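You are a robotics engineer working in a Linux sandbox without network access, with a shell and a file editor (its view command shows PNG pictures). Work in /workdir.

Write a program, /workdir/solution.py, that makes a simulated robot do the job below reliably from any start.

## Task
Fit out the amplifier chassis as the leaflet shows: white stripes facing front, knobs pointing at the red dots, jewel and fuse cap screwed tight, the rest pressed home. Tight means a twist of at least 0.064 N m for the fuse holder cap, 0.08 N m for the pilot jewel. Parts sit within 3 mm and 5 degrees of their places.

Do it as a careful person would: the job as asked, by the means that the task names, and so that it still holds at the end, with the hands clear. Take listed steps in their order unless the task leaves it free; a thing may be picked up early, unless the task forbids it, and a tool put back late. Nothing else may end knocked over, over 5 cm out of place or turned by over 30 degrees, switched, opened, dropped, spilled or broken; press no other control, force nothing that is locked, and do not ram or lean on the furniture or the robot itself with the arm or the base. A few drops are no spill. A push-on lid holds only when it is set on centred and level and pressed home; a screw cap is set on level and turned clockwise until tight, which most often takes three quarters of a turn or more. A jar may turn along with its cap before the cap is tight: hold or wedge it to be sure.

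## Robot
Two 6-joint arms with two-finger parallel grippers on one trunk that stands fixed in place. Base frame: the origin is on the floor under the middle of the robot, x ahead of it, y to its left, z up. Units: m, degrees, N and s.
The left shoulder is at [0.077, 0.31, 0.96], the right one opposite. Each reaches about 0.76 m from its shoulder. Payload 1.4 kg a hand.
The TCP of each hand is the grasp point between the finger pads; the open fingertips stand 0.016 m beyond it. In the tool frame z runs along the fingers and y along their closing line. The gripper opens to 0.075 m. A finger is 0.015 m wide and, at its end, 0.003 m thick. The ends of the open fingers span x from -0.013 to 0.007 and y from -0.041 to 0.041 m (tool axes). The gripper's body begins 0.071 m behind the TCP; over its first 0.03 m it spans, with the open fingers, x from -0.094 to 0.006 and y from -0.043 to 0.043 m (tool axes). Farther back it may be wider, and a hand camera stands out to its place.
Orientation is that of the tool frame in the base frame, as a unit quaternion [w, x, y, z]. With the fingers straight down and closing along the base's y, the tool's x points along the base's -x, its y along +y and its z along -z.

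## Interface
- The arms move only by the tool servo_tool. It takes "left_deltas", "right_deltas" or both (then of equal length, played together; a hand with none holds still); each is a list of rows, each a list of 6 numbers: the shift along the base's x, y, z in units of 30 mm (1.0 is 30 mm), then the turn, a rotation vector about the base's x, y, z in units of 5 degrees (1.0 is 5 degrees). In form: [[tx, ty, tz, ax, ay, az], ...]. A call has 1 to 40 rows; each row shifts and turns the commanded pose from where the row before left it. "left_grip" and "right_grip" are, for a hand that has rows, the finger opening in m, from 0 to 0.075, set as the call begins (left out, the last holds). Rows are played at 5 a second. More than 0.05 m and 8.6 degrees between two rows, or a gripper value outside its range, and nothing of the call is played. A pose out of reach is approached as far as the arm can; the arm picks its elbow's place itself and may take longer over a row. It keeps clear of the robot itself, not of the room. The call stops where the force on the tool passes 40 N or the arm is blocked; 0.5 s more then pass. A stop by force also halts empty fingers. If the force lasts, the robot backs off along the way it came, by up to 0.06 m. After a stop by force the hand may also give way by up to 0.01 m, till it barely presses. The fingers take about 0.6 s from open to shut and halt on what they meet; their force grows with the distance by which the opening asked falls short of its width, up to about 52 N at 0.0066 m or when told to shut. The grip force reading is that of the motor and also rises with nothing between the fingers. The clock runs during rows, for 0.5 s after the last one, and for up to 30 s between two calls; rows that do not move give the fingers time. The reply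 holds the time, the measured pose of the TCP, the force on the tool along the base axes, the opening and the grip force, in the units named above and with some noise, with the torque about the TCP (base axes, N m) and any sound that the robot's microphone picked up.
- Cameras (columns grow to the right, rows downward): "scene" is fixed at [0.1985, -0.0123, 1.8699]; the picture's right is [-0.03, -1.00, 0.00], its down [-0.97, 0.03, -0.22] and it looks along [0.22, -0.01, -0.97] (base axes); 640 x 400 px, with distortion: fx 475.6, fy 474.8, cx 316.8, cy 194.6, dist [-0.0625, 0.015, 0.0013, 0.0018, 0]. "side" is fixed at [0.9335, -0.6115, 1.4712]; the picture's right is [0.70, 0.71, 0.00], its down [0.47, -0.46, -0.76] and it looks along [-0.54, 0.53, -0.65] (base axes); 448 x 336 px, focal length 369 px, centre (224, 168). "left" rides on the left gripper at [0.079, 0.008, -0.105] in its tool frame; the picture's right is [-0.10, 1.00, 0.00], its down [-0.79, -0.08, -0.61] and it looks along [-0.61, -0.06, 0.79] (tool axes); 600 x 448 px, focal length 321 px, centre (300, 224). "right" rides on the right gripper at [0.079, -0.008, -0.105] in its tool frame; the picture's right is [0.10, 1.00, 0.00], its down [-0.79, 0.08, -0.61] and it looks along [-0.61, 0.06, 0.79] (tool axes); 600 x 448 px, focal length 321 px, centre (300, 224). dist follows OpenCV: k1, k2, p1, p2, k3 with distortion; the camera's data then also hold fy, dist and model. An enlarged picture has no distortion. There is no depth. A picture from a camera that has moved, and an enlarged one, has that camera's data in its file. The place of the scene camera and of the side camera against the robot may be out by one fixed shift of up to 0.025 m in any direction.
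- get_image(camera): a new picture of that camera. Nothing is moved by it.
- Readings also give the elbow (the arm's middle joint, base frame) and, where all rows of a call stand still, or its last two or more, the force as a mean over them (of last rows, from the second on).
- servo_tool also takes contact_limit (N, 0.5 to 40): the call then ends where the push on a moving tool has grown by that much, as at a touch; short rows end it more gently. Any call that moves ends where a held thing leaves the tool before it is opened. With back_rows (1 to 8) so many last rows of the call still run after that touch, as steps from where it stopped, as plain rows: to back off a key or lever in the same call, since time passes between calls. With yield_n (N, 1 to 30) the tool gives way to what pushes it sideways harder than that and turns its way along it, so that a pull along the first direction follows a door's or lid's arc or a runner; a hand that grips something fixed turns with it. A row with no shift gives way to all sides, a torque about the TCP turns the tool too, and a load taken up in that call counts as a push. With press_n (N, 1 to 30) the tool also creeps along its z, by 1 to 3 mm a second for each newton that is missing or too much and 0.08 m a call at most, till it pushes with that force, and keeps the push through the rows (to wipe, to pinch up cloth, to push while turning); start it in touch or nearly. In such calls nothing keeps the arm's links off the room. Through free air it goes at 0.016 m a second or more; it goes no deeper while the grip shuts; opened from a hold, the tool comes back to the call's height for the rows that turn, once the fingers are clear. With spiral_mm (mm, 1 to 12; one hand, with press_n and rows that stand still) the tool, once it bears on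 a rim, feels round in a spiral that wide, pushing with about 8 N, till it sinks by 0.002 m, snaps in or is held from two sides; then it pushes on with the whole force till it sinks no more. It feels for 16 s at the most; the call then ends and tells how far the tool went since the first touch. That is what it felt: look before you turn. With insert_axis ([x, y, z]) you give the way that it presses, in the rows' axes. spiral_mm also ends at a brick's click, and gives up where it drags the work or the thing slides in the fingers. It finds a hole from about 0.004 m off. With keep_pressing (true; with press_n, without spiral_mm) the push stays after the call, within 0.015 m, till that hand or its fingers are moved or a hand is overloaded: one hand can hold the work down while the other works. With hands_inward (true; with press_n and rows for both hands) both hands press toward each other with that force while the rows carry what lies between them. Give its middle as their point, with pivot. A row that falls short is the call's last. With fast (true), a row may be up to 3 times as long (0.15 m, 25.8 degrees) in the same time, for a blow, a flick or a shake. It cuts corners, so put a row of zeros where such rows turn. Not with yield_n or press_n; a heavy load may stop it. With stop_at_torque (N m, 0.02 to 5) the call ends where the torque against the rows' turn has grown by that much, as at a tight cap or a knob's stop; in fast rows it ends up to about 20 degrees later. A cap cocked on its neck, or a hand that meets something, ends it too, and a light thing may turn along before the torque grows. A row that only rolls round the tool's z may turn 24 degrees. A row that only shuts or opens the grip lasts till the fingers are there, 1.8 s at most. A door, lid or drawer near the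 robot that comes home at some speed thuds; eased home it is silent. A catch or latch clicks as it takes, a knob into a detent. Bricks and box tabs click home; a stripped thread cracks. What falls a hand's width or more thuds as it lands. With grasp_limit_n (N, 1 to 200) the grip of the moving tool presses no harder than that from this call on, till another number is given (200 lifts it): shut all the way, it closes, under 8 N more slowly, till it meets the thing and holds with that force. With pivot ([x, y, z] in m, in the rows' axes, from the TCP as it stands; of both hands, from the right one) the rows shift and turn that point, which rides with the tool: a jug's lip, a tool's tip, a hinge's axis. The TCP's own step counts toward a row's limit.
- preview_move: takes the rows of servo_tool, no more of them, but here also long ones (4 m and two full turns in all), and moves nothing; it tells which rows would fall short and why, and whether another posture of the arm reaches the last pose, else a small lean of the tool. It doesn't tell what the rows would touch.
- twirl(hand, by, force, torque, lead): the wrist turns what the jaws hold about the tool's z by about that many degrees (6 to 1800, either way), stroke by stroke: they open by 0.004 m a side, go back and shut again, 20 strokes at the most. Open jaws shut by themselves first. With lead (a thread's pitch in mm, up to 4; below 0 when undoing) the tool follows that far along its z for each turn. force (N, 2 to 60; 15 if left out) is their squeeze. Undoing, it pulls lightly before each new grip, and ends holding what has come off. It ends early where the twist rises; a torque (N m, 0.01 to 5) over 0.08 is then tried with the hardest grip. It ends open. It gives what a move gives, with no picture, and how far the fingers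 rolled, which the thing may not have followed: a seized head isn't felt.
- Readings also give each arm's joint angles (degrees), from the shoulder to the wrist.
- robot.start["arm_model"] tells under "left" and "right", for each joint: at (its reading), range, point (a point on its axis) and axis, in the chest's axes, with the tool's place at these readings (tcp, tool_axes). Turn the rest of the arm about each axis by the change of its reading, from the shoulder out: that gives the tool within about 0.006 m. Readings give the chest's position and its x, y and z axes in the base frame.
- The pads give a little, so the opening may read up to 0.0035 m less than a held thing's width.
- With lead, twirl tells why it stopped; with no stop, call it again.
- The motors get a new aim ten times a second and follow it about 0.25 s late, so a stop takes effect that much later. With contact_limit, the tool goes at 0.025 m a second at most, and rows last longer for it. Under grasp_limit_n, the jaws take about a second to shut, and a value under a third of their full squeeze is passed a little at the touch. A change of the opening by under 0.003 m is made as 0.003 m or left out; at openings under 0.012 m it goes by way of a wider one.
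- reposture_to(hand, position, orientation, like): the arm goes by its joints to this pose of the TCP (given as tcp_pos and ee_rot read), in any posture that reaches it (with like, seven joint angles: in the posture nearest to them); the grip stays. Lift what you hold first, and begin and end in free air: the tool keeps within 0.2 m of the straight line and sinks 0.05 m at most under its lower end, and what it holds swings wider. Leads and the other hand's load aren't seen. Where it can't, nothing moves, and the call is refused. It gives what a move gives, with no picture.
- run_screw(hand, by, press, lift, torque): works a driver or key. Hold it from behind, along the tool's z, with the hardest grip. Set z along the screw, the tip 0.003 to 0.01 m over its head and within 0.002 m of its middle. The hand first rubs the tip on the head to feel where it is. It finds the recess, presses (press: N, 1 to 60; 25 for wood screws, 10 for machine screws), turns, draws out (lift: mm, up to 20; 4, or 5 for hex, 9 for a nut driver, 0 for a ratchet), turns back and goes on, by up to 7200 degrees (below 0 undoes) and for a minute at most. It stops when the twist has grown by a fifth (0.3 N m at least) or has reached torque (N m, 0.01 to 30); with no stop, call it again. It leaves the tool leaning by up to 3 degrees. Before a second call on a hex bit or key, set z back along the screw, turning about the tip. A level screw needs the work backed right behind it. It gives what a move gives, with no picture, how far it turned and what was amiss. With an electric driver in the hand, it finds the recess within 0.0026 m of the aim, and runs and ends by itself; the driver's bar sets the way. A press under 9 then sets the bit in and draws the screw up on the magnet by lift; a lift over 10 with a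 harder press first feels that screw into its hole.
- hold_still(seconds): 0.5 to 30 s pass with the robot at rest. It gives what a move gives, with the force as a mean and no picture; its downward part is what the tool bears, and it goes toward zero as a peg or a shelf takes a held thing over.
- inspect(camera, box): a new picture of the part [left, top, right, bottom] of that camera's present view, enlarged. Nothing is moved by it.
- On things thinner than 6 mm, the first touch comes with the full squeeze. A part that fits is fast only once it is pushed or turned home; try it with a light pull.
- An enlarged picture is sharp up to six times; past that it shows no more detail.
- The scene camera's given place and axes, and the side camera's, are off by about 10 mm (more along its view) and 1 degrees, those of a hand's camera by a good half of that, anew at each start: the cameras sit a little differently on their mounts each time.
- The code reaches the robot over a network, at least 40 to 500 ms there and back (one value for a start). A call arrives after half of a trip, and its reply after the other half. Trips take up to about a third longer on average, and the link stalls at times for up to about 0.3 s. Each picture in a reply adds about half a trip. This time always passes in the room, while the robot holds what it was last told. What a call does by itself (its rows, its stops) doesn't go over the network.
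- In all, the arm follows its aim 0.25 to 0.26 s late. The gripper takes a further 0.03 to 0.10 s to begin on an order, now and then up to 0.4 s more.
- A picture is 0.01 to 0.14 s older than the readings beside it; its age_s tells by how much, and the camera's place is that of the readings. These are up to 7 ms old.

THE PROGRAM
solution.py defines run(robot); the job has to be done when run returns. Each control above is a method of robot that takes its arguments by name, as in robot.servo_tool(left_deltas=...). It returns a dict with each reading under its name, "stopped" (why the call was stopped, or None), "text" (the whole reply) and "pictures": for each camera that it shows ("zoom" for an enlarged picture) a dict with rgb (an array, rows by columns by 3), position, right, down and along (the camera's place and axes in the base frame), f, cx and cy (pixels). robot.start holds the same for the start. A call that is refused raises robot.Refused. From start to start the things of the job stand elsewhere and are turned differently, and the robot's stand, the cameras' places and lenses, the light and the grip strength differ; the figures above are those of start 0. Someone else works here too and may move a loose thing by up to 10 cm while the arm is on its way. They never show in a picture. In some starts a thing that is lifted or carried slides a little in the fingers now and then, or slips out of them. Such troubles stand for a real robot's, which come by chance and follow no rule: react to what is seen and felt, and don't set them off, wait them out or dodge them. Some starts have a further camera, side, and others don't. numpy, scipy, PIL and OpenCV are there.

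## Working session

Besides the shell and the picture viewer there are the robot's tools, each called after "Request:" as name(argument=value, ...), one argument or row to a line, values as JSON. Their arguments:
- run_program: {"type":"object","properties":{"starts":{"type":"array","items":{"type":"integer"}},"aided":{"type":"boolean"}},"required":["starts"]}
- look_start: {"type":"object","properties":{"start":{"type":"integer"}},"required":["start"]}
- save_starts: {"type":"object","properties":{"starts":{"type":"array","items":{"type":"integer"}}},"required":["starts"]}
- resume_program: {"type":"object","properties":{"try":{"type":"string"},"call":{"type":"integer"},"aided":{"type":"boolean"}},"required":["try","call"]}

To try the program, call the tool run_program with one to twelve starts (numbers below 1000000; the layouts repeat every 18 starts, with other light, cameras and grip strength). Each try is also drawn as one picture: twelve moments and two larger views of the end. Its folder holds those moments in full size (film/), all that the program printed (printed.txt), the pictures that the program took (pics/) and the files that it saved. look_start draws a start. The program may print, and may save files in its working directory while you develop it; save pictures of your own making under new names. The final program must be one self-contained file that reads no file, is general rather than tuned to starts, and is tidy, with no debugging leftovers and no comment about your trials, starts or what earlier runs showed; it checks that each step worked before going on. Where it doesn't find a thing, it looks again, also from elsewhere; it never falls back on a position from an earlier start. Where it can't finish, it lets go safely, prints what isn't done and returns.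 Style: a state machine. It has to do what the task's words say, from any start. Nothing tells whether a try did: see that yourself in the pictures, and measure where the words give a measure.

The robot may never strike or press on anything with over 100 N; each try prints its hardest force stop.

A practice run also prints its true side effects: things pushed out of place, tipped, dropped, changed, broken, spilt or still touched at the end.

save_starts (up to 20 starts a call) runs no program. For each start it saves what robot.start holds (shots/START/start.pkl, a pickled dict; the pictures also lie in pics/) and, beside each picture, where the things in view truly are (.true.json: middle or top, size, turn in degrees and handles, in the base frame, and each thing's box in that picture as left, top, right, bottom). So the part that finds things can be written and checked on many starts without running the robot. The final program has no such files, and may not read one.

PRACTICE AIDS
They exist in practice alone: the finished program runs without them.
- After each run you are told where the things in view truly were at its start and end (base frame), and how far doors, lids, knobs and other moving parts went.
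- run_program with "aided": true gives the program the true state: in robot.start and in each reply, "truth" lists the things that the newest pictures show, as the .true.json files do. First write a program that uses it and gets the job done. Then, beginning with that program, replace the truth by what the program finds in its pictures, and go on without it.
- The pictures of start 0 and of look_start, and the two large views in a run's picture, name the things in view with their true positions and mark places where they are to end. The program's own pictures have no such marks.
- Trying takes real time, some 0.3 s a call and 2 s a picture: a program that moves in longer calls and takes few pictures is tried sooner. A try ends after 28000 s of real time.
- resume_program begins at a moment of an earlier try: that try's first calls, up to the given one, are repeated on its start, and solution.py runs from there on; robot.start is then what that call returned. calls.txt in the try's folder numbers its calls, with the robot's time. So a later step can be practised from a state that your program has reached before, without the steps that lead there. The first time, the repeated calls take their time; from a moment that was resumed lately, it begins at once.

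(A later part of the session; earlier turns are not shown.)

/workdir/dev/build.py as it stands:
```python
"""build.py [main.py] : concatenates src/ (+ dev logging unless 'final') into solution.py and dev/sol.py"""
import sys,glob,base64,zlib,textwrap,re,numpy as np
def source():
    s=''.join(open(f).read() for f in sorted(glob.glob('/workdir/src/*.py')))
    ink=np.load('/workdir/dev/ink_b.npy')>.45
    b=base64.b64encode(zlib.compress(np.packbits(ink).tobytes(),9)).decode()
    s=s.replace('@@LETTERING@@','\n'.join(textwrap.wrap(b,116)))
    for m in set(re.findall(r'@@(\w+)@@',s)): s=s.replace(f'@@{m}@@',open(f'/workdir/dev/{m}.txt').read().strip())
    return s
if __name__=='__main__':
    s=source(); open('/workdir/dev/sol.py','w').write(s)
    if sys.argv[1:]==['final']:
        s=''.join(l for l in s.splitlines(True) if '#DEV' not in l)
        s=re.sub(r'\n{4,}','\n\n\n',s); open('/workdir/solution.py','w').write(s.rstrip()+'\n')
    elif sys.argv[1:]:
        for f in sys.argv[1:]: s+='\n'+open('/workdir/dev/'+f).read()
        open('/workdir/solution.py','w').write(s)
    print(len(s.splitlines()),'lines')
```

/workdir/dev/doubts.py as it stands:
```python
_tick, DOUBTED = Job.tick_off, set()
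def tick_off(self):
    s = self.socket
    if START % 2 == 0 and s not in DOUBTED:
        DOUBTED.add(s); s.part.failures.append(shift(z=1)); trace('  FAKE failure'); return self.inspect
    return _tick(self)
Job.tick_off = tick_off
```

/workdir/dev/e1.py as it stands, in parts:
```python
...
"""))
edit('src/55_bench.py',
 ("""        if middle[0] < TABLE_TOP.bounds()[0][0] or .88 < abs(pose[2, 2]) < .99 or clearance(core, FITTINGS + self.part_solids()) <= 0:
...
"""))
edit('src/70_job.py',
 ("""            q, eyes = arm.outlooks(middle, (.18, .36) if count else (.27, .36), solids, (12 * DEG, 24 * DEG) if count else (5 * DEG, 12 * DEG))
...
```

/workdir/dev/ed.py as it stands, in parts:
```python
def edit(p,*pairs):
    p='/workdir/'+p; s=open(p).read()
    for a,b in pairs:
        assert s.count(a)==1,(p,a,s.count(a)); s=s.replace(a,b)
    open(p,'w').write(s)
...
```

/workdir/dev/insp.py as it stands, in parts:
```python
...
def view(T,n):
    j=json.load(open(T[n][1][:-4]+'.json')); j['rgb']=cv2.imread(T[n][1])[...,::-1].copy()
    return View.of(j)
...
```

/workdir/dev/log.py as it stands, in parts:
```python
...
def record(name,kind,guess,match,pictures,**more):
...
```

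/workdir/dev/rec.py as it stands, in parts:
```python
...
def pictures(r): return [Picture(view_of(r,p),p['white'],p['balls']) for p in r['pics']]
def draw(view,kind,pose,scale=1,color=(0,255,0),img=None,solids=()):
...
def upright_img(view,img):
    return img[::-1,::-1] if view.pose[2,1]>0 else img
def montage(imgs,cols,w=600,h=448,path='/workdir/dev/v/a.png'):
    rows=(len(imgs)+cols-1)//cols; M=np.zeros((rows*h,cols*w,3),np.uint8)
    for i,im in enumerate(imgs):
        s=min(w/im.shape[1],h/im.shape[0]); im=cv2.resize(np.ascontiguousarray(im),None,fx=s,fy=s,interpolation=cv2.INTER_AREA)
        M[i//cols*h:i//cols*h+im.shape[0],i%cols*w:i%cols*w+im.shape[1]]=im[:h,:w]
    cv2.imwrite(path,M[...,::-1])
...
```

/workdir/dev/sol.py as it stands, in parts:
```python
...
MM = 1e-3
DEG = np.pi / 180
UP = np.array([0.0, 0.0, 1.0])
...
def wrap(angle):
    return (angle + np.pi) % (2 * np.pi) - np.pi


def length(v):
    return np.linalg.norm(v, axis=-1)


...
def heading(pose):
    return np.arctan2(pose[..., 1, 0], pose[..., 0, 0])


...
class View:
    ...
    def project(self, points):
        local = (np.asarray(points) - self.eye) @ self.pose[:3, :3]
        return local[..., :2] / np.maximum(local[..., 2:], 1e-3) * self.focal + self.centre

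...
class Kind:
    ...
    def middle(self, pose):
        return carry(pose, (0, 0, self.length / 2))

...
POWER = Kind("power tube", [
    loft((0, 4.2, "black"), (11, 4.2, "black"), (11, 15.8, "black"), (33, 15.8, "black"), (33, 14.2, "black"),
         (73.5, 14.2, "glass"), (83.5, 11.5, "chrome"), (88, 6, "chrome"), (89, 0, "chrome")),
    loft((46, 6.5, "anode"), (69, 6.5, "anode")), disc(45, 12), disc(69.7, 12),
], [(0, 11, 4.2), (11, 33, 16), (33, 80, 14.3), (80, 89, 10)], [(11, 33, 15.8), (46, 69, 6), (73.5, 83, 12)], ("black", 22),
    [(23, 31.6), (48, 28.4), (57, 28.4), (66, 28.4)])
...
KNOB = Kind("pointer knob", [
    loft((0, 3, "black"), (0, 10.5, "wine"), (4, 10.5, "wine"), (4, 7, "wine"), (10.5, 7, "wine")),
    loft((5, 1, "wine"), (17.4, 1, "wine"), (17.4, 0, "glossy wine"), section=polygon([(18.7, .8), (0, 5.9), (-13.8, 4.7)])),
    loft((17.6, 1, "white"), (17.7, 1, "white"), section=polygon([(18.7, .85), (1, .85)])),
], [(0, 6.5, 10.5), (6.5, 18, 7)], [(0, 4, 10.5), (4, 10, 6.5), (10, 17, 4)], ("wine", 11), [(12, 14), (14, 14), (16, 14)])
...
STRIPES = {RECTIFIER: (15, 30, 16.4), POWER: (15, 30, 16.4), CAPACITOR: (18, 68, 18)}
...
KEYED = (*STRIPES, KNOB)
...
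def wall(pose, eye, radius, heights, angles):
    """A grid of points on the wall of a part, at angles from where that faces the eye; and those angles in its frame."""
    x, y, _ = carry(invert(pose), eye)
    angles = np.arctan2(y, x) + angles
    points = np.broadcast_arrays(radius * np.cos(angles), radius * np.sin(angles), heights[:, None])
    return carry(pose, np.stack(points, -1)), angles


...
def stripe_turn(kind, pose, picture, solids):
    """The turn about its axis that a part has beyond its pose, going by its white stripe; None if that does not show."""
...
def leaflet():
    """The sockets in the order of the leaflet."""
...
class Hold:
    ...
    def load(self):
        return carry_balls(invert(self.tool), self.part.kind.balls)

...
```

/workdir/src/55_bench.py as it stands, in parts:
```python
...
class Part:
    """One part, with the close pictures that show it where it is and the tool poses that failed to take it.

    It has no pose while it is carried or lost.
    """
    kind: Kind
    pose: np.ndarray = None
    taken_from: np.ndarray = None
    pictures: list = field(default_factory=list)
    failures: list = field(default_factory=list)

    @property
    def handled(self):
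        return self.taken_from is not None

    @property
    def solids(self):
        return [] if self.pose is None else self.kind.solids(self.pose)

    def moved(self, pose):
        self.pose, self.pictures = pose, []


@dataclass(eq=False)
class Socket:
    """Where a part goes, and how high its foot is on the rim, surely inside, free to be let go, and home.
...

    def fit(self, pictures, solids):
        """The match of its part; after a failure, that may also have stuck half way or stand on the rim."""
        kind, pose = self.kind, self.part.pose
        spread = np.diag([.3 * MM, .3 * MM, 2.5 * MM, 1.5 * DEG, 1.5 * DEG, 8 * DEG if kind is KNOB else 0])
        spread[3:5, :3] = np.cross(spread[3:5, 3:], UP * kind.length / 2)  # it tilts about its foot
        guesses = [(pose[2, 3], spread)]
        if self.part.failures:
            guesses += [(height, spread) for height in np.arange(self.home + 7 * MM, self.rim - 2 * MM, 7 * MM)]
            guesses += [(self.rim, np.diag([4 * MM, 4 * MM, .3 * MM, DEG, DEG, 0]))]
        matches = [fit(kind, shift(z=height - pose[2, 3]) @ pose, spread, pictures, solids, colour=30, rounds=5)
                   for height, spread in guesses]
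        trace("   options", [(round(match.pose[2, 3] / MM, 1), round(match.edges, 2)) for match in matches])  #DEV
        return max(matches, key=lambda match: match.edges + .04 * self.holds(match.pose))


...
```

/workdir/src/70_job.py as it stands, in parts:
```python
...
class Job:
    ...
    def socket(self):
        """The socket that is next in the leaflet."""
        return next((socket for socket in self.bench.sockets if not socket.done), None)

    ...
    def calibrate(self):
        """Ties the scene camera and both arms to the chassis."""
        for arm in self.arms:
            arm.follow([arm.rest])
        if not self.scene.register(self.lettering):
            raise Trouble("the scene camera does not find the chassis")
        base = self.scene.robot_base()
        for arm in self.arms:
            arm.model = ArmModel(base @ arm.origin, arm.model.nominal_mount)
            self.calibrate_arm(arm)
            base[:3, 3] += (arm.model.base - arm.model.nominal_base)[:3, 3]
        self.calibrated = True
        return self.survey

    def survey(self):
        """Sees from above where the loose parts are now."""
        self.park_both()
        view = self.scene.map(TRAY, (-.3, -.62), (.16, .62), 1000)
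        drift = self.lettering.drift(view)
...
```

```bash
cd /workdir/dev && cat ed.py | head -20 && cat > e_9.py <<'EOF'
from ed import edit
edit('src/55_bench.py',
('''    def fit(self, pictures, solids):
        """The match of its part; after a failure, that may also have stuck half way or stand on the rim."""
        kind, pose = self.kind, self.part.pose
        spread = np.diag([.3 * MM, .3 * MM, 2.5 * MM, 1.5 * DEG, 1.5 * DEG, 8 * DEG if kind is KNOB else 0])
        spread[3:5, :3] = np.cross(spread[3:5, 3:], UP * kind.length / 2)  # it tilts about its foot
        guesses = [(pose[2, 3], spread)]
        if self.part.failures:
            guesses += [(height, spread) for height in np.arange(self.home + 7 * MM, self.rim - 2 * MM, 7 * MM)]
''','''    @property
    def spread(self):
        """How far a part may be off in the socket."""
        spread = np.diag([.3 * MM, .3 * MM, 2.5 * MM, 1.5 * DEG, 1.5 * DEG, 8 * DEG if self.kind is KNOB else 0])
        spread[3:5, :3] = np.cross(spread[3:5, 3:], UP * self.kind.length / 2)  # it tilts about its foot
        return spread

    def fit(self, pictures, solids):
        """The match of its part; after a failure, that may also have stuck half way or stand on the rim."""
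        kind, pose = self.kind, self.part.pose
        guesses = [(pose[2, 3], self.spread)]
        if self.part.failures:
            guesses += [(height, self.spread) for height in np.arange(self.home + 7 * MM, self.rim - 2 * MM, 7 * MM)]
'''))
edit('src/70_job.py',
('''            return self.survey
        angle = heading(match.pose) if kind is KNOB else 0
''','''            return self.survey
        if from_above and kind in KEYED:  # two cameras agree too loosely to tell an angle
            match = fit(kind, match.pose, socket.spread, [picture], solids, colour=30, rounds=5)
            record("front", kind, part.pose, match, [picture], solids=solids)  #DEV
        angle = heading(match.pose) if kind is KNOB else 0
'''))
EOF
python3 e_9.py; cd .. && grep -n "KEYED =" src/*; python3 dev/build.py log.py doubts.py | tail -2; cat dev/data.py | head -40
```

```text
def edit(p,*pairs):
    p='/workdir/'+p; s=open(p).read()
    for a,b in pairs:
        assert s.count(a)==1,(p,a,s.count(a)); s=s.replace(a,b)
    open(p,'w').write(s)
def between(p,a,b,new):
    p='/workdir/'+p; s=open(p).read(); i=s.index(a); j=s.index(b,i+1) if b else len(s); open(p,'w').write(s[:i]+new+s[j:])
src/40_parts.py:160:KEYED = (*STRIPES, KNOB)
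2694 lines
from ld import *
import time
STARTS=[0]+list(range(19,36))
def survey(n):
    s=load(f'/workdir/runs/007_start0/survey.pkl' if n==0 else f'/workdir/runs/02*_start{n}/survey.pkl')
    s['yc']=yc=round(([t for t in s['truth'] if t['name']=='can capacitor'][0]['centre'][1]-.35)/.05)*.05
    for t in s['truth']: t['p']=np.array(t['centre'])-(.585,yc,.798)
    s['white']=white(s['table']); return s
PL=np.array([(x,y,0) for x in np.linspace(-.09,.02,12) for y in np.linspace(-.16,.16,30)])
def white(v):
    p=v.project(PL); p=p[v.shows(p)].astype(int); return np.median(v.rgb[p[:,1],p[:,0]],0)
def axes(yaw,tilt): return turn(2,yaw)@turn(1,tilt)
def draw(im,view,kind,pose,col=(0,255,0),solids=None,k=1):
    class P: pass
    p=Picture.__new__(Picture); p.view=view; p.balls=(); p.shown=np.ones(view.rgb.shape[:2],np.float32)
    l=Look(p,kind,pose,solids)
    for u in (view.project(carry(pose,l.points))+.5)*k-.5: cv2.circle(im,tuple((u*8).astype(int)),6,col,-1,cv2.LINE_AA,3)
    return im
def crop(view,p,r,size=300):
    u=view.project(p); h=r*view.focal/view.depth(p); k=size/(2*h)
    M=np.array([[k,0,size/2-k*u[0]],[0,k,size/2-k*u[1]]])
    return View(cv2.warpAffine(view.rgb,M,(size,size),flags=cv2.INTER_CUBIC),view.focal*k,k*(view.centre-u)+size/2,view.pose)
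def tile(view,kind,pose,size=240,**k):
    v=crop(view,carry(pose,(0,0,kind.length/2)),kind.length/2+.012,size); return draw(bgr(v),v,kind,pose,**k)
```

```bash
cd /workdir/dev && grep -l "records.pkl" *.py | head; cat rec.py 2>/dev/null | head -40
```

```text
log.py
rec.py
sh2.py
st3.py
st4.py
import sys,pickle,os,glob
sys.path.insert(0,'/workdir/dev')
from sol import *
import sol
np.set_printoptions(precision=3,suppress=True,linewidth=170)
def load(run):
    out=[]
    with open(f'/workdir/runs/{run}/records.pkl','rb') as f:
        while True:
            try: r=pickle.load(f)
            except EOFError: break
            r['run']=run; r['K']=KINDS[r['kind']]
            if 'solids' in r: r['solids']=[Solid(*s) for s in r['solids']]
            out.append(r)
    return out
import functools
@functools.cache
def names(run):
    calls=[int(l.split()[0]) for l in open(f'/workdir/runs/{run}/calls.txt') if 'inspect' in l]
    return dict(zip(calls,sorted(glob.glob(f'/workdir/runs/{run}/pics/*_zoom.png'),key=lambda p:int(os.path.basename(p).split('_')[0]))))
def view_of(r,p):
    t=p['tag']; d=f'/workdir/runs/{r["run"]}/'
    path=d+t if isinstance(t,str) else names(r['run'])[t]
    return View(cv2.imread(path)[...,::-1].copy(),p['focal'],p['centre'],p['pose'])
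def pictures(r): return [Picture(view_of(r,p),p['white'],p['balls']) for p in r['pics']]
def draw(view,kind,pose,scale=1,color=(0,255,0),img=None,solids=()):
    if img is None: img=cv2.resize(view.rgb,None,fx=scale,fy=scale,interpolation=cv2.INTER_CUBIC)
    if pose is not None:
        L=Look(Picture(view,np.array([200,200,200.])),kind,pose)
        for u,v in (view.project(carry(pose,L.points))+.5)*scale-.5: cv2.circle(img,(int(round(u)),int(round(v))),1,color,-1)
    for s in solids:
        pts=s.corners()
        for u,v in (view.project(pts)+.5)*scale-.5:
            if abs(u)<5000 and abs(v)<5000: cv2.circle(img,(int(round(u)),int(round(v))),1,(255,255,0),-1)
    return img
def upright_img(view,img):
    return img[::-1,::-1] if view.pose[2,1]>0 else img
def montage(imgs,cols,w=600,h=448,path='/workdir/dev/v/a.png'):
    rows=(len(imgs)+cols-1)//cols; M=np.zeros((rows*h,cols*w,3),np.uint8)
    for i,im in enumerate(imgs):
```

```bash
cd /workdir/dev && cat > st9.py <<'EOF'
from rec import *
import sol
sol.trace=lambda *a:None
for st in (196,198,200,202,204):
    R=load(f'063_start{st}')
    for r in R:
        if r['name']=='seated' and len(r['pics'])==2 and r['K'] in KEYED:
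            k=r['K']; P=pictures(r); m=r['match']; s=[s for s in leaflet() if s.kind is k][0]
            f=fit(k,m['pose'],s.spread,P[:1],r['solids'],colour=30,rounds=5)
            def ang(p):
                if k is KNOB: return heading(p)/DEG
                t=stripe_turn(k,p,P[0],r['solids']); return np.nan if t is None else wrap(heading(p)+t)/DEG
            tr=r['truth']; ok=tr and length(tr['p']-k.middle(m['pose']))<.01
            print(st,k.name[:9],'two %.1f e%.2f z%.1f | front %.1f e%.2f z%.1f | true'%(ang(m['pose']),m['edges'],m['pose'][2,3]/MM,ang(f.pose),f.edges,f.pose[2,3]/MM),tr['yaw']+90 if ok else None)
EOF
export OMP_NUM_THREADS=1 OPENBLAS_NUM_THREADS=1; python3 st9.py 2>&1 | tail -40
```

```text
196 rectifier two 0.4 e0.20 z1.9 | front -0.2 e0.28 z1.6 | true 0.0
196 power tub two 0.1 e0.20 z1.2 | front -0.4 e0.25 z1.8 | true 0.0
196 power tub two 7.5 e0.15 z1.5 | front 5.6 e0.23 z2.8 | true 1.0
196 can capac two 0.3 e0.28 z1.5 | front -0.0 e0.31 z1.7 | true -1.0
196 pointer k two -0.7 e0.35 z2.9 | front 0.1 e0.39 z2.8 | true -1.0
196 pointer k two -0.7 e0.36 z3.5 | front -0.4 e0.41 z3.4 | true None
196 pointer k two -0.6 e0.35 z4.6 | front -0.6 e0.44 z4.5 | true -1.0
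198 rectifier two 1.2 e0.18 z1.2 | front 0.6 e0.23 z1.4 | true 1.0
198 power tub two 1.7 e0.20 z2.0 | front 1.2 e0.24 z2.5 | true 1.0
198 power tub two 0.7 e0.32 z2.2 | front 0.4 e0.42 z2.3 | true 0.0
198 can capac two 1.0 e0.23 z1.1 | front 0.4 e0.25 z1.2 | true -1.0
198 pointer k two -1.5 e0.28 z3.5 | front -1.1 e0.39 z3.7 | true None
198 pointer k two 0.2 e0.34 z3.4 | front 0.4 e0.42 z3.4 | true 0.0
198 pointer k two -0.7 e0.30 z2.9 | front -0.0 e0.41 z3.1 | true -1.0
200 rectifier two -0.2 e0.22 z2.0 | front -0.1 e0.25 z2.4 | true 0.0
200 power tub two 0.4 e0.25 z1.6 | front 1.6 e0.40 z1.9 | true 2.0
200 power tub two 0.4 e0.31 z1.5 | front 0.7 e0.43 z1.8 | true 1.0
200 can capac two -1.6 e0.27 z2.3 | front -1.3 e0.27 z2.6 | true -1.0
200 pointer k two -1.3 e0.33 z2.8 | front -0.3 e0.42 z2.8 | true -1.0
200 pointer k two -0.4 e0.27 z4.6 | front -1.5 e0.40 z3.3 | true -1.0
200 pointer k two -0.5 e0.34 z3.4 | front -0.6 e0.42 z3.4 | true 0.0
202 rectifier two 1.1 e0.21 z2.4 | front 0.6 e0.25 z2.3 | true 1.0
202 power tub two 0.7 e0.23 z2.3 | front 0.4 e0.23 z2.4 | true 0.0
202 power tub two 0.3 e0.31 z2.5 | front 0.2 e0.41 z2.9 | true 0.0
202 can capac two 1.5 e0.25 z1.4 | front 1.1 e0.28 z1.6 | true 0.0
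202 pointer k two -0.2 e0.30 z3.8 | front -0.4 e0.39 z3.6 | true -1.0
202 pointer k two -0.1 e0.32 z2.5 | front -0.1 e0.44 z2.6 | true -1.0
202 pointer k two -0.1 e0.29 z2.6 | front -0.4 e0.44 z2.8 | true -1.0
204 rectifier two 0.3 e0.21 z1.4 | front -0.0 e0.23 z1.5 | true 0.0
204 power tub two 1.4 e0.30 z1.6 | front 0.9 e0.42 z1.9 | true 1.0
204 power tub two 1.3 e0.18 z1.1 | front 0.5 e0.28 z1.6 | true 0.0
204 can capac two 0.4 e0.31 z0.9 | front -0.2 e0.52 z1.1 | true -1.0
204 pointer k two -0.7 e0.30 z3.2 | front -0.5 e0.37 z3.2 | true None
204 pointer k two -0.1 e0.32 z3.6 | front -0.1 e0.41 z3.6 | true 0.0
204 pointer k two -0.3 e0.32 z3.4 | front -0.1 e0.41 z3.4 | true -1.0
```

```bash
cd /workdir/dev && cat > st10.py <<'EOF'
from rec import *
import sol
R=[r for r in load('063_start196') if r['name']=='seated' and r['K'] is POWER]
ims=[]
for r in R[-2:]:
    P=pictures(r); k=r['K']; s=[s for s in leaflet() if s.kind is k][1]
    f=fit(k,r['match']['pose'],s.spread,P[:1],r['solids'],colour=30,rounds=5)
    print(r['n'],P[0].view.eye,f.pose[:3,3],f.pose[:3,2],f.edges)
    im=draw(P[0].view,k,f.pose)
    foot, top, radius = MM * np.array(STRIPES[k])
    points, angles = wall(f.pose, P[0].view.eye, radius, np.linspace(foot, top, 15), np.arange(-160, 161,10) * .5*DEG)
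    for u,v in P[0].view.project(points.reshape(-1,3)): cv2.circle(im,(int(u),int(v)),1,(255,0,0),-1)
    ims+= [upright_img(P[0].view,P[0].view.rgb),upright_img(P[0].view,im)]
montage(ims,2,700,523)
EOF
export OMP_NUM_THREADS=1 OPENBLAS_NUM_THREADS=1; python3 st10.py 2>&1 | tail -10
```

```text
347 [-0.145 -0.096  0.144] [ 0.06  -0.074  0.002] [-0.021 -0.002  1.   ] 0.29150320074333336
360 [-0.141 -0.091  0.15 ] [ 0.06  -0.074  0.003] [-0.026 -0.032  0.999] 0.22744930165663302
```

View /workdir/dev/v/a.png

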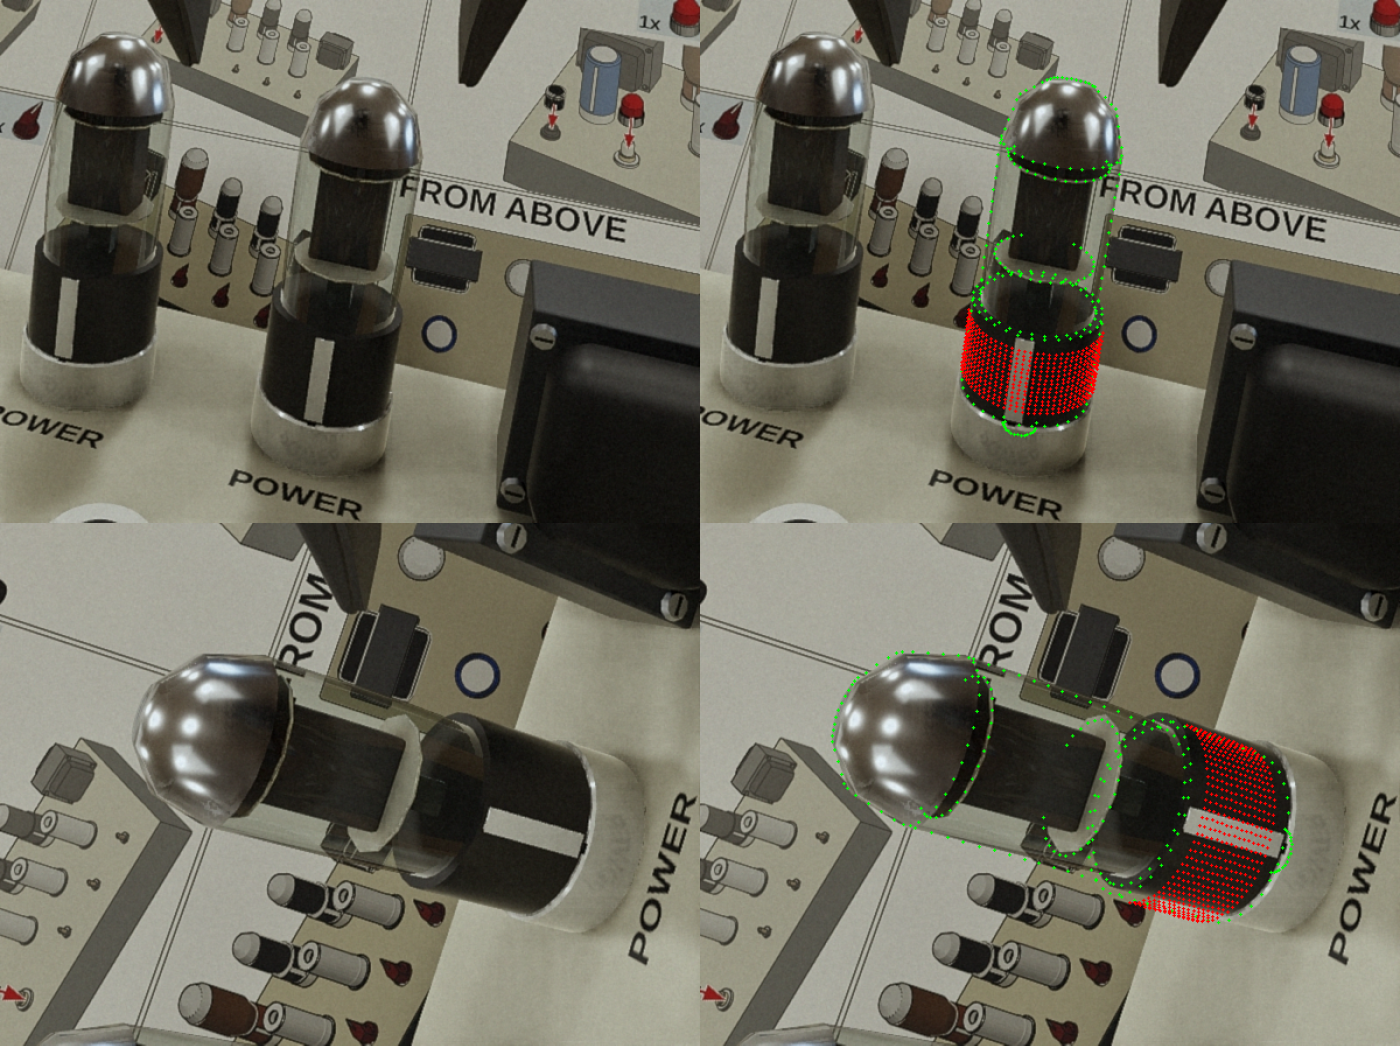

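```bash
cd /workdir/dev && cat > st11.py <<'EOF'
from rec import *
import sol
sol.trace=lambda *a:None
out=[]
for d in sorted(glob.glob(f'/workdir/runs/{sys.argv[1]}_start*')):
    if not os.path.exists(d+'/records.pkl'): continue
    for r in load(os.path.basename(d)):
        if r['name']=='seated' and r['K'] in KEYED:
            k=r['K']; m=r['match']; tr=r['truth']
            if not (tr and length(tr['p']-k.middle(m['pose']))<.01): continue
            true=(tr['yaw']+90+180)%360-180
            if abs(true)>20: continue
            P=pictures(r)
            def ang(p):
                if k is KNOB: return heading(p)/DEG
                t=stripe_turn(k,p,P[0],r['solids']); return np.nan if t is None else wrap(heading(p)+t)/DEG
            res=[ang(m['pose'])-true]
            for lat in (1,2):
                sp=np.diag([lat*MM]*2+[2*MM]+[1.5*DEG]*2+[4*DEG if k is KNOB else 0])
                f=fit(k,m['pose'],sp,P[:1],r['solids'],colour=30,rounds=5); res.append(ang(f.pose)-true)
            out.append((os.path.basename(d),r['n'],k.name,len(P),*res))
pickle.dump(out,open(f'/workdir/dev/st11_{sys.argv[1]}.pkl','wb'))
for name in sorted({o[2] for o in out}):
    E=np.array([o[4:] for o in out if o[2]==name]); print(name,len(E),'mean',np.nanmean(E,0).round(2),'rms',np.sqrt(np.nanmean(E**2,0)).round(2),'max',np.nanmax(abs(E),0).round(1))
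for o in out:
    if np.nanmax(np.abs(o[4:]))>2.5: print(o[:4],np.round(o[4:],1))
EOF
export OMP_NUM_THREADS=1 OPENBLAS_NUM_THREADS=1; (time python3 st11.py 063 > st11_a.out 2>&1) 2>&1 | grep real & python3 st11.py 052 > st11_b.out 2>&1; wait; tail -20 st11_a.out st11_b.out
```

```text
real	0m58.948stail: option used in invalid context -- 2
```

```bash
cd /workdir/dev && cat st11_a.out st11_b.out | cut -c1-200 | head -50
```

```text
can capacitor 32 mean [ 0.3  -0.01  0.04] rms [1.01 0.85 1.14] max [2.6 2.2 2.3]
pointer knob 41 mean [0.31 0.31 0.29] rms [0.74 0.73 0.73] max [1.5 1.5 1.5]
power tube 61 mean [0.34 0.14 0.14] rms [1.25 0.45 0.44] max [6.5 0.9 0.9]
rectifier tube 34 mean [ 0.1  -0.06 -0.05] rms [0.6  0.39 0.37] max [1.6 0.9 0.9]
('063_start196', 360, 'power tube', 2) [ 6.5 -0.2 -0.2]
('063_start199', 447, 'power tube', 1) [5.1 0.5 0.4]
('063_start201', 1063, 'can capacitor', 1) [-2.6  0.1  0.1]
Traceback (most recent call last):
  File "/workdir/dev/st11.py", line 13, in <module>
    P=pictures(r)
  File "/workdir/dev/rec.py", line 25, in pictures
    def pictures(r): return [Picture(view_of(r,p),p['white'],p['balls']) for p in r['pics']]
                                     ~~~~~~~^^^^^
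  File "/workdir/dev/rec.py", line 23, in view_of
    path=d+t if isinstance(t,str) else names(r['run'])[t]
                                       ~~~~~~~~~~~~~~~^^^
KeyError: 116
```

```bash
cd /workdir/dev && cat > e_9.py <<'EOF'
from ed import edit
edit('src/55_bench.py',
('''    @property
    def spread(self):
        """How far a part may be off in the socket."""
        spread = np.diag([.3 * MM, .3 * MM, 2.5 * MM, 1.5 * DEG, 1.5 * DEG, 8 * DEG if self.kind is KNOB else 0])
        spread[3:5, :3] = np.cross(spread[3:5, 3:], UP * self.kind.length / 2)  # it tilts about its foot
        return spread

    def fit(self, pictures, solids):
        """The match of its part; after a failure, that may also have stuck half way or stand on the rim."""
        kind, pose = self.kind, self.part.pose
        guesses = [(pose[2, 3], self.spread)]
        if self.part.failures:
            guesses += [(height, self.spread) for height in np.arange(self.home + 7 * MM, self.rim - 2 * MM, 7 * MM)]
''','''    def fit(self, pictures, solids):
        """The match of its part; after a failure, that may also have stuck half way or stand on the rim."""
        kind, pose = self.kind, self.part.pose
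        spread = np.diag([.3 * MM, .3 * MM, 2.5 * MM, 1.5 * DEG, 1.5 * DEG, 8 * DEG if kind is KNOB else 0])
        spread[3:5, :3] = np.cross(spread[3:5, 3:], UP * kind.length / 2)  # it tilts about its foot
        guesses = [(pose[2, 3], spread)]
        if self.part.failures:
            guesses += [(height, spread) for height in np.arange(self.home + 7 * MM, self.rim - 2 * MM, 7 * MM)]
'''))
edit('src/70_job.py',
('''        if from_above and kind in KEYED:  # two cameras agree too loosely to tell an angle
            match = fit(kind, match.pose, socket.spread, [picture], solids, colour=30, rounds=5)
            record("front", kind, part.pose, match, [picture], solids=solids)  #DEV
        angle = heading(match.pose) if kind is KNOB else 0
        if kind in STRIPES:
            stripe = stripe_turn(kind, match.pose, picture, solids)
            angle = 140 * DEG if stripe is None else wrap(heading(match.pose) + stripe)
''','''        angle = heading(match.pose) if kind is KNOB else 0
        if kind in STRIPES:  # the stripe is measured against the part's own outline, wherever this picture has that
            outline = fit(kind, match.pose, np.diag([MM, MM, 2 * MM, 1.5 * DEG, 1.5 * DEG, 0]), [picture], solids, colour=30, rounds=5)
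            stripe = stripe_turn(kind, outline.pose, picture, solids)
            angle = 140 * DEG if stripe is None else wrap(heading(outline.pose) + stripe)
'''))
EOF
python3 e_9.py; cd ..; python3 dev/build.py log.py | tail -1; cd dev; sed -i 's/            P=pictures(r)/            try: P=pictures(r)\n            except KeyError: continue/' st11.py; export OMP_NUM_THREADS=1 OPENBLAS_NUM_THREADS=1; python3 st11.py 042 > st11_a.out 2>&1 & python3 st11.py 052 > st11_b.out 2>&1; wait;  cat st11_a.out st11_b.out | cut -c1-200 | head -50; ls ../runs/052_start172/pics | wc -l; df -h /workdir | tail -1
```

```text
2679 lines
0
/dev/vda        252G  6.5G   75G   8% /ls: cannot access '../runs/052_start172/pics': No such file or directory
```

```bash
cd /workdir/dev && cat > e_9.py <<'EOF'
from ed import edit
edit('src/70_job.py',
('''            outline = fit(kind, match.pose, np.diag([MM, MM, 2 * MM, 1.5 * DEG, 1.5 * DEG, 0]), [picture], solids, colour=30, rounds=5)
            stripe = stripe_turn(kind, outline.pose, picture, solids)
            angle = 140 * DEG if stripe is None else wrap(heading(outline.pose) + stripe)
''','''            spread = np.diag([MM, MM, 2 * MM, 1.5 * DEG, 1.5 * DEG, 0])
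            outline = fit(kind, match.pose, spread, [picture], solids, colour=30, rounds=5).pose
            stripe = stripe_turn(kind, outline, picture, solids)
            angle = 140 * DEG if stripe is None else wrap(heading(outline) + stripe)
'''))
EOF
python3 e_9.py; cd ..; python3 dev/build.py log.py | tail -1; cd dev; export OMP_NUM_THREADS=1 OPENBLAS_NUM_THREADS=1; (python3 mock.py 0 2>&1 | tail -3 | cut -c1-200) & (python3 mock.py 21 2>&1 | tail -3 | cut -c1-200); wait; cd ..; python3 dev/build.py final; python3 dev/lint.py | cut -c1-200; cp solution.py dev/final_064.py; rm -rf dev/src_064; cp -r src dev/src_064; diff dev/final_054.py solution.py | head -120
```

```text
2680 lines
0 done 17 t=1856 calls 992 cpu 48 calibrate:76 survey:129 choose:5 pick:263 put_down:47 seat:732 inspect:54 fasten:313 tick_off:0 screw:227
21 done 17 t=1889 calls 1003 cpu 57 calibrate:72 survey:155 choose:9 pick:293 put_down:72 seat:729 inspect:54 fasten:249 tick_off:0 drag:20 screw:225
2573 lines
unused arg place read
unused arg place read
dev? 57 return skew * np.arctan2(sine, (np.trace(matrix[:3, :3]) - 1) / 2) / max(sine, 1e-12)
1487a1488,1500
>     def fit(self, pictures, solids):
>         """The match of its part; after a failure, that may also have stuck half way or stand on the rim."""
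>         kind, pose = self.kind, self.part.pose
>         spread = np.diag([.3 * MM, .3 * MM, 2.5 * MM, 1.5 * DEG, 1.5 * DEG, 8 * DEG if kind is KNOB else 0])
>         spread[3:5, :3] = np.cross(spread[3:5, 3:], UP * kind.length / 2)  # it tilts about its foot
>         guesses = [(pose[2, 3], spread)]
>         if self.part.failures:
>             guesses += [(height, spread) for height in np.arange(self.home + 7 * MM, self.rim - 2 * MM, 7 * MM)]
>             guesses += [(self.rim, np.diag([4 * MM, 4 * MM, .3 * MM, DEG, DEG, 0]))]
>         matches = [fit(kind, shift(z=height - pose[2, 3]) @ pose, spread, pictures, solids, colour=30, rounds=5)
>                    for height, spread in guesses]
>         return max(matches, key=lambda match: match.edges + .04 * self.holds(match.pose))
> 
1669a1683
> COLLAR = 9 * MM  # the top of a preamp tube's socket, on which a shield may catch
1734c1748,1751
<         if self.arm.settle(tool) < 4 * MM:
---
>         miss = self.arm.settle(tool)
>         if self.arm.tool[2, 3] < tool[2, 3] - 5 * MM:  # a joint that stuck has slipped too far
>             miss = self.arm.settle(tool, 3 * MM)
>         if miss < 4 * MM:
2408a2426,2428
>             if socket.kind is SHIELD and abs(hold.pose[2, 3] - COLLAR) < 3.5 * MM:
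>                 hold.feel(shift(z=COLLAR - socket.free) @ seat, offsets)
>                 hold.sink(seat)
2430c2450
<         """Looks from the front how the part sits in its socket."""
---
>         """Looks from the front how the part sits in its socket; after a failure, from above as well."""
2431a2452,2454
>         if part.failures and not all(arm.parked for arm in self.arms):
>             return self.survey
>         from_above = [self.close_up(self.scene, kind, part.pose)] if part.failures else []
2436,2442c2459
<         spread = np.diag([.3 * MM, .3 * MM, 2.5 * MM, 1.5 * DEG, 1.5 * DEG, 8 * DEG if kind is KNOB else 0])
<         spread[3:5, :3] = np.cross(spread[3:5, 3:], UP * kind.length / 2)  # it tilts about its foot
<         match = fit(kind, part.pose, spread, [picture], solids, colour=30, rounds=5)
<         if part.failures:
<             on_rim = socket.pose(socket.rim) @ turn(2, heading(part.pose))
<             on_rim = fit(kind, on_rim, np.diag([4 * MM, 4 * MM, MM, DEG, DEG, 0]), [picture], solids, colour=30, rounds=5)
<             match = on_rim if on_rim.edges > match.edges + .04 else match
---
>         match = socket.fit([picture, *from_above], solids)
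2448,2450c2465,2469
<         if kind in STRIPES:
<             stripe = stripe_turn(kind, match.pose, picture, solids)
<             angle = 140 * DEG if stripe is None else wrap(heading(match.pose) + stripe)
---
>         if kind in STRIPES:  # the stripe is measured against the part's own outline, wherever this picture has that
>             spread = np.diag([MM, MM, 2 * MM, 1.5 * DEG, 1.5 * DEG, 0])
>             outline = fit(kind, match.pose, spread, [picture], solids, colour=30, rounds=5).pose
>             stripe = stripe_turn(kind, outline, picture, solids)
>             angle = 140 * DEG if stripe is None else wrap(heading(outline) + stripe)
```

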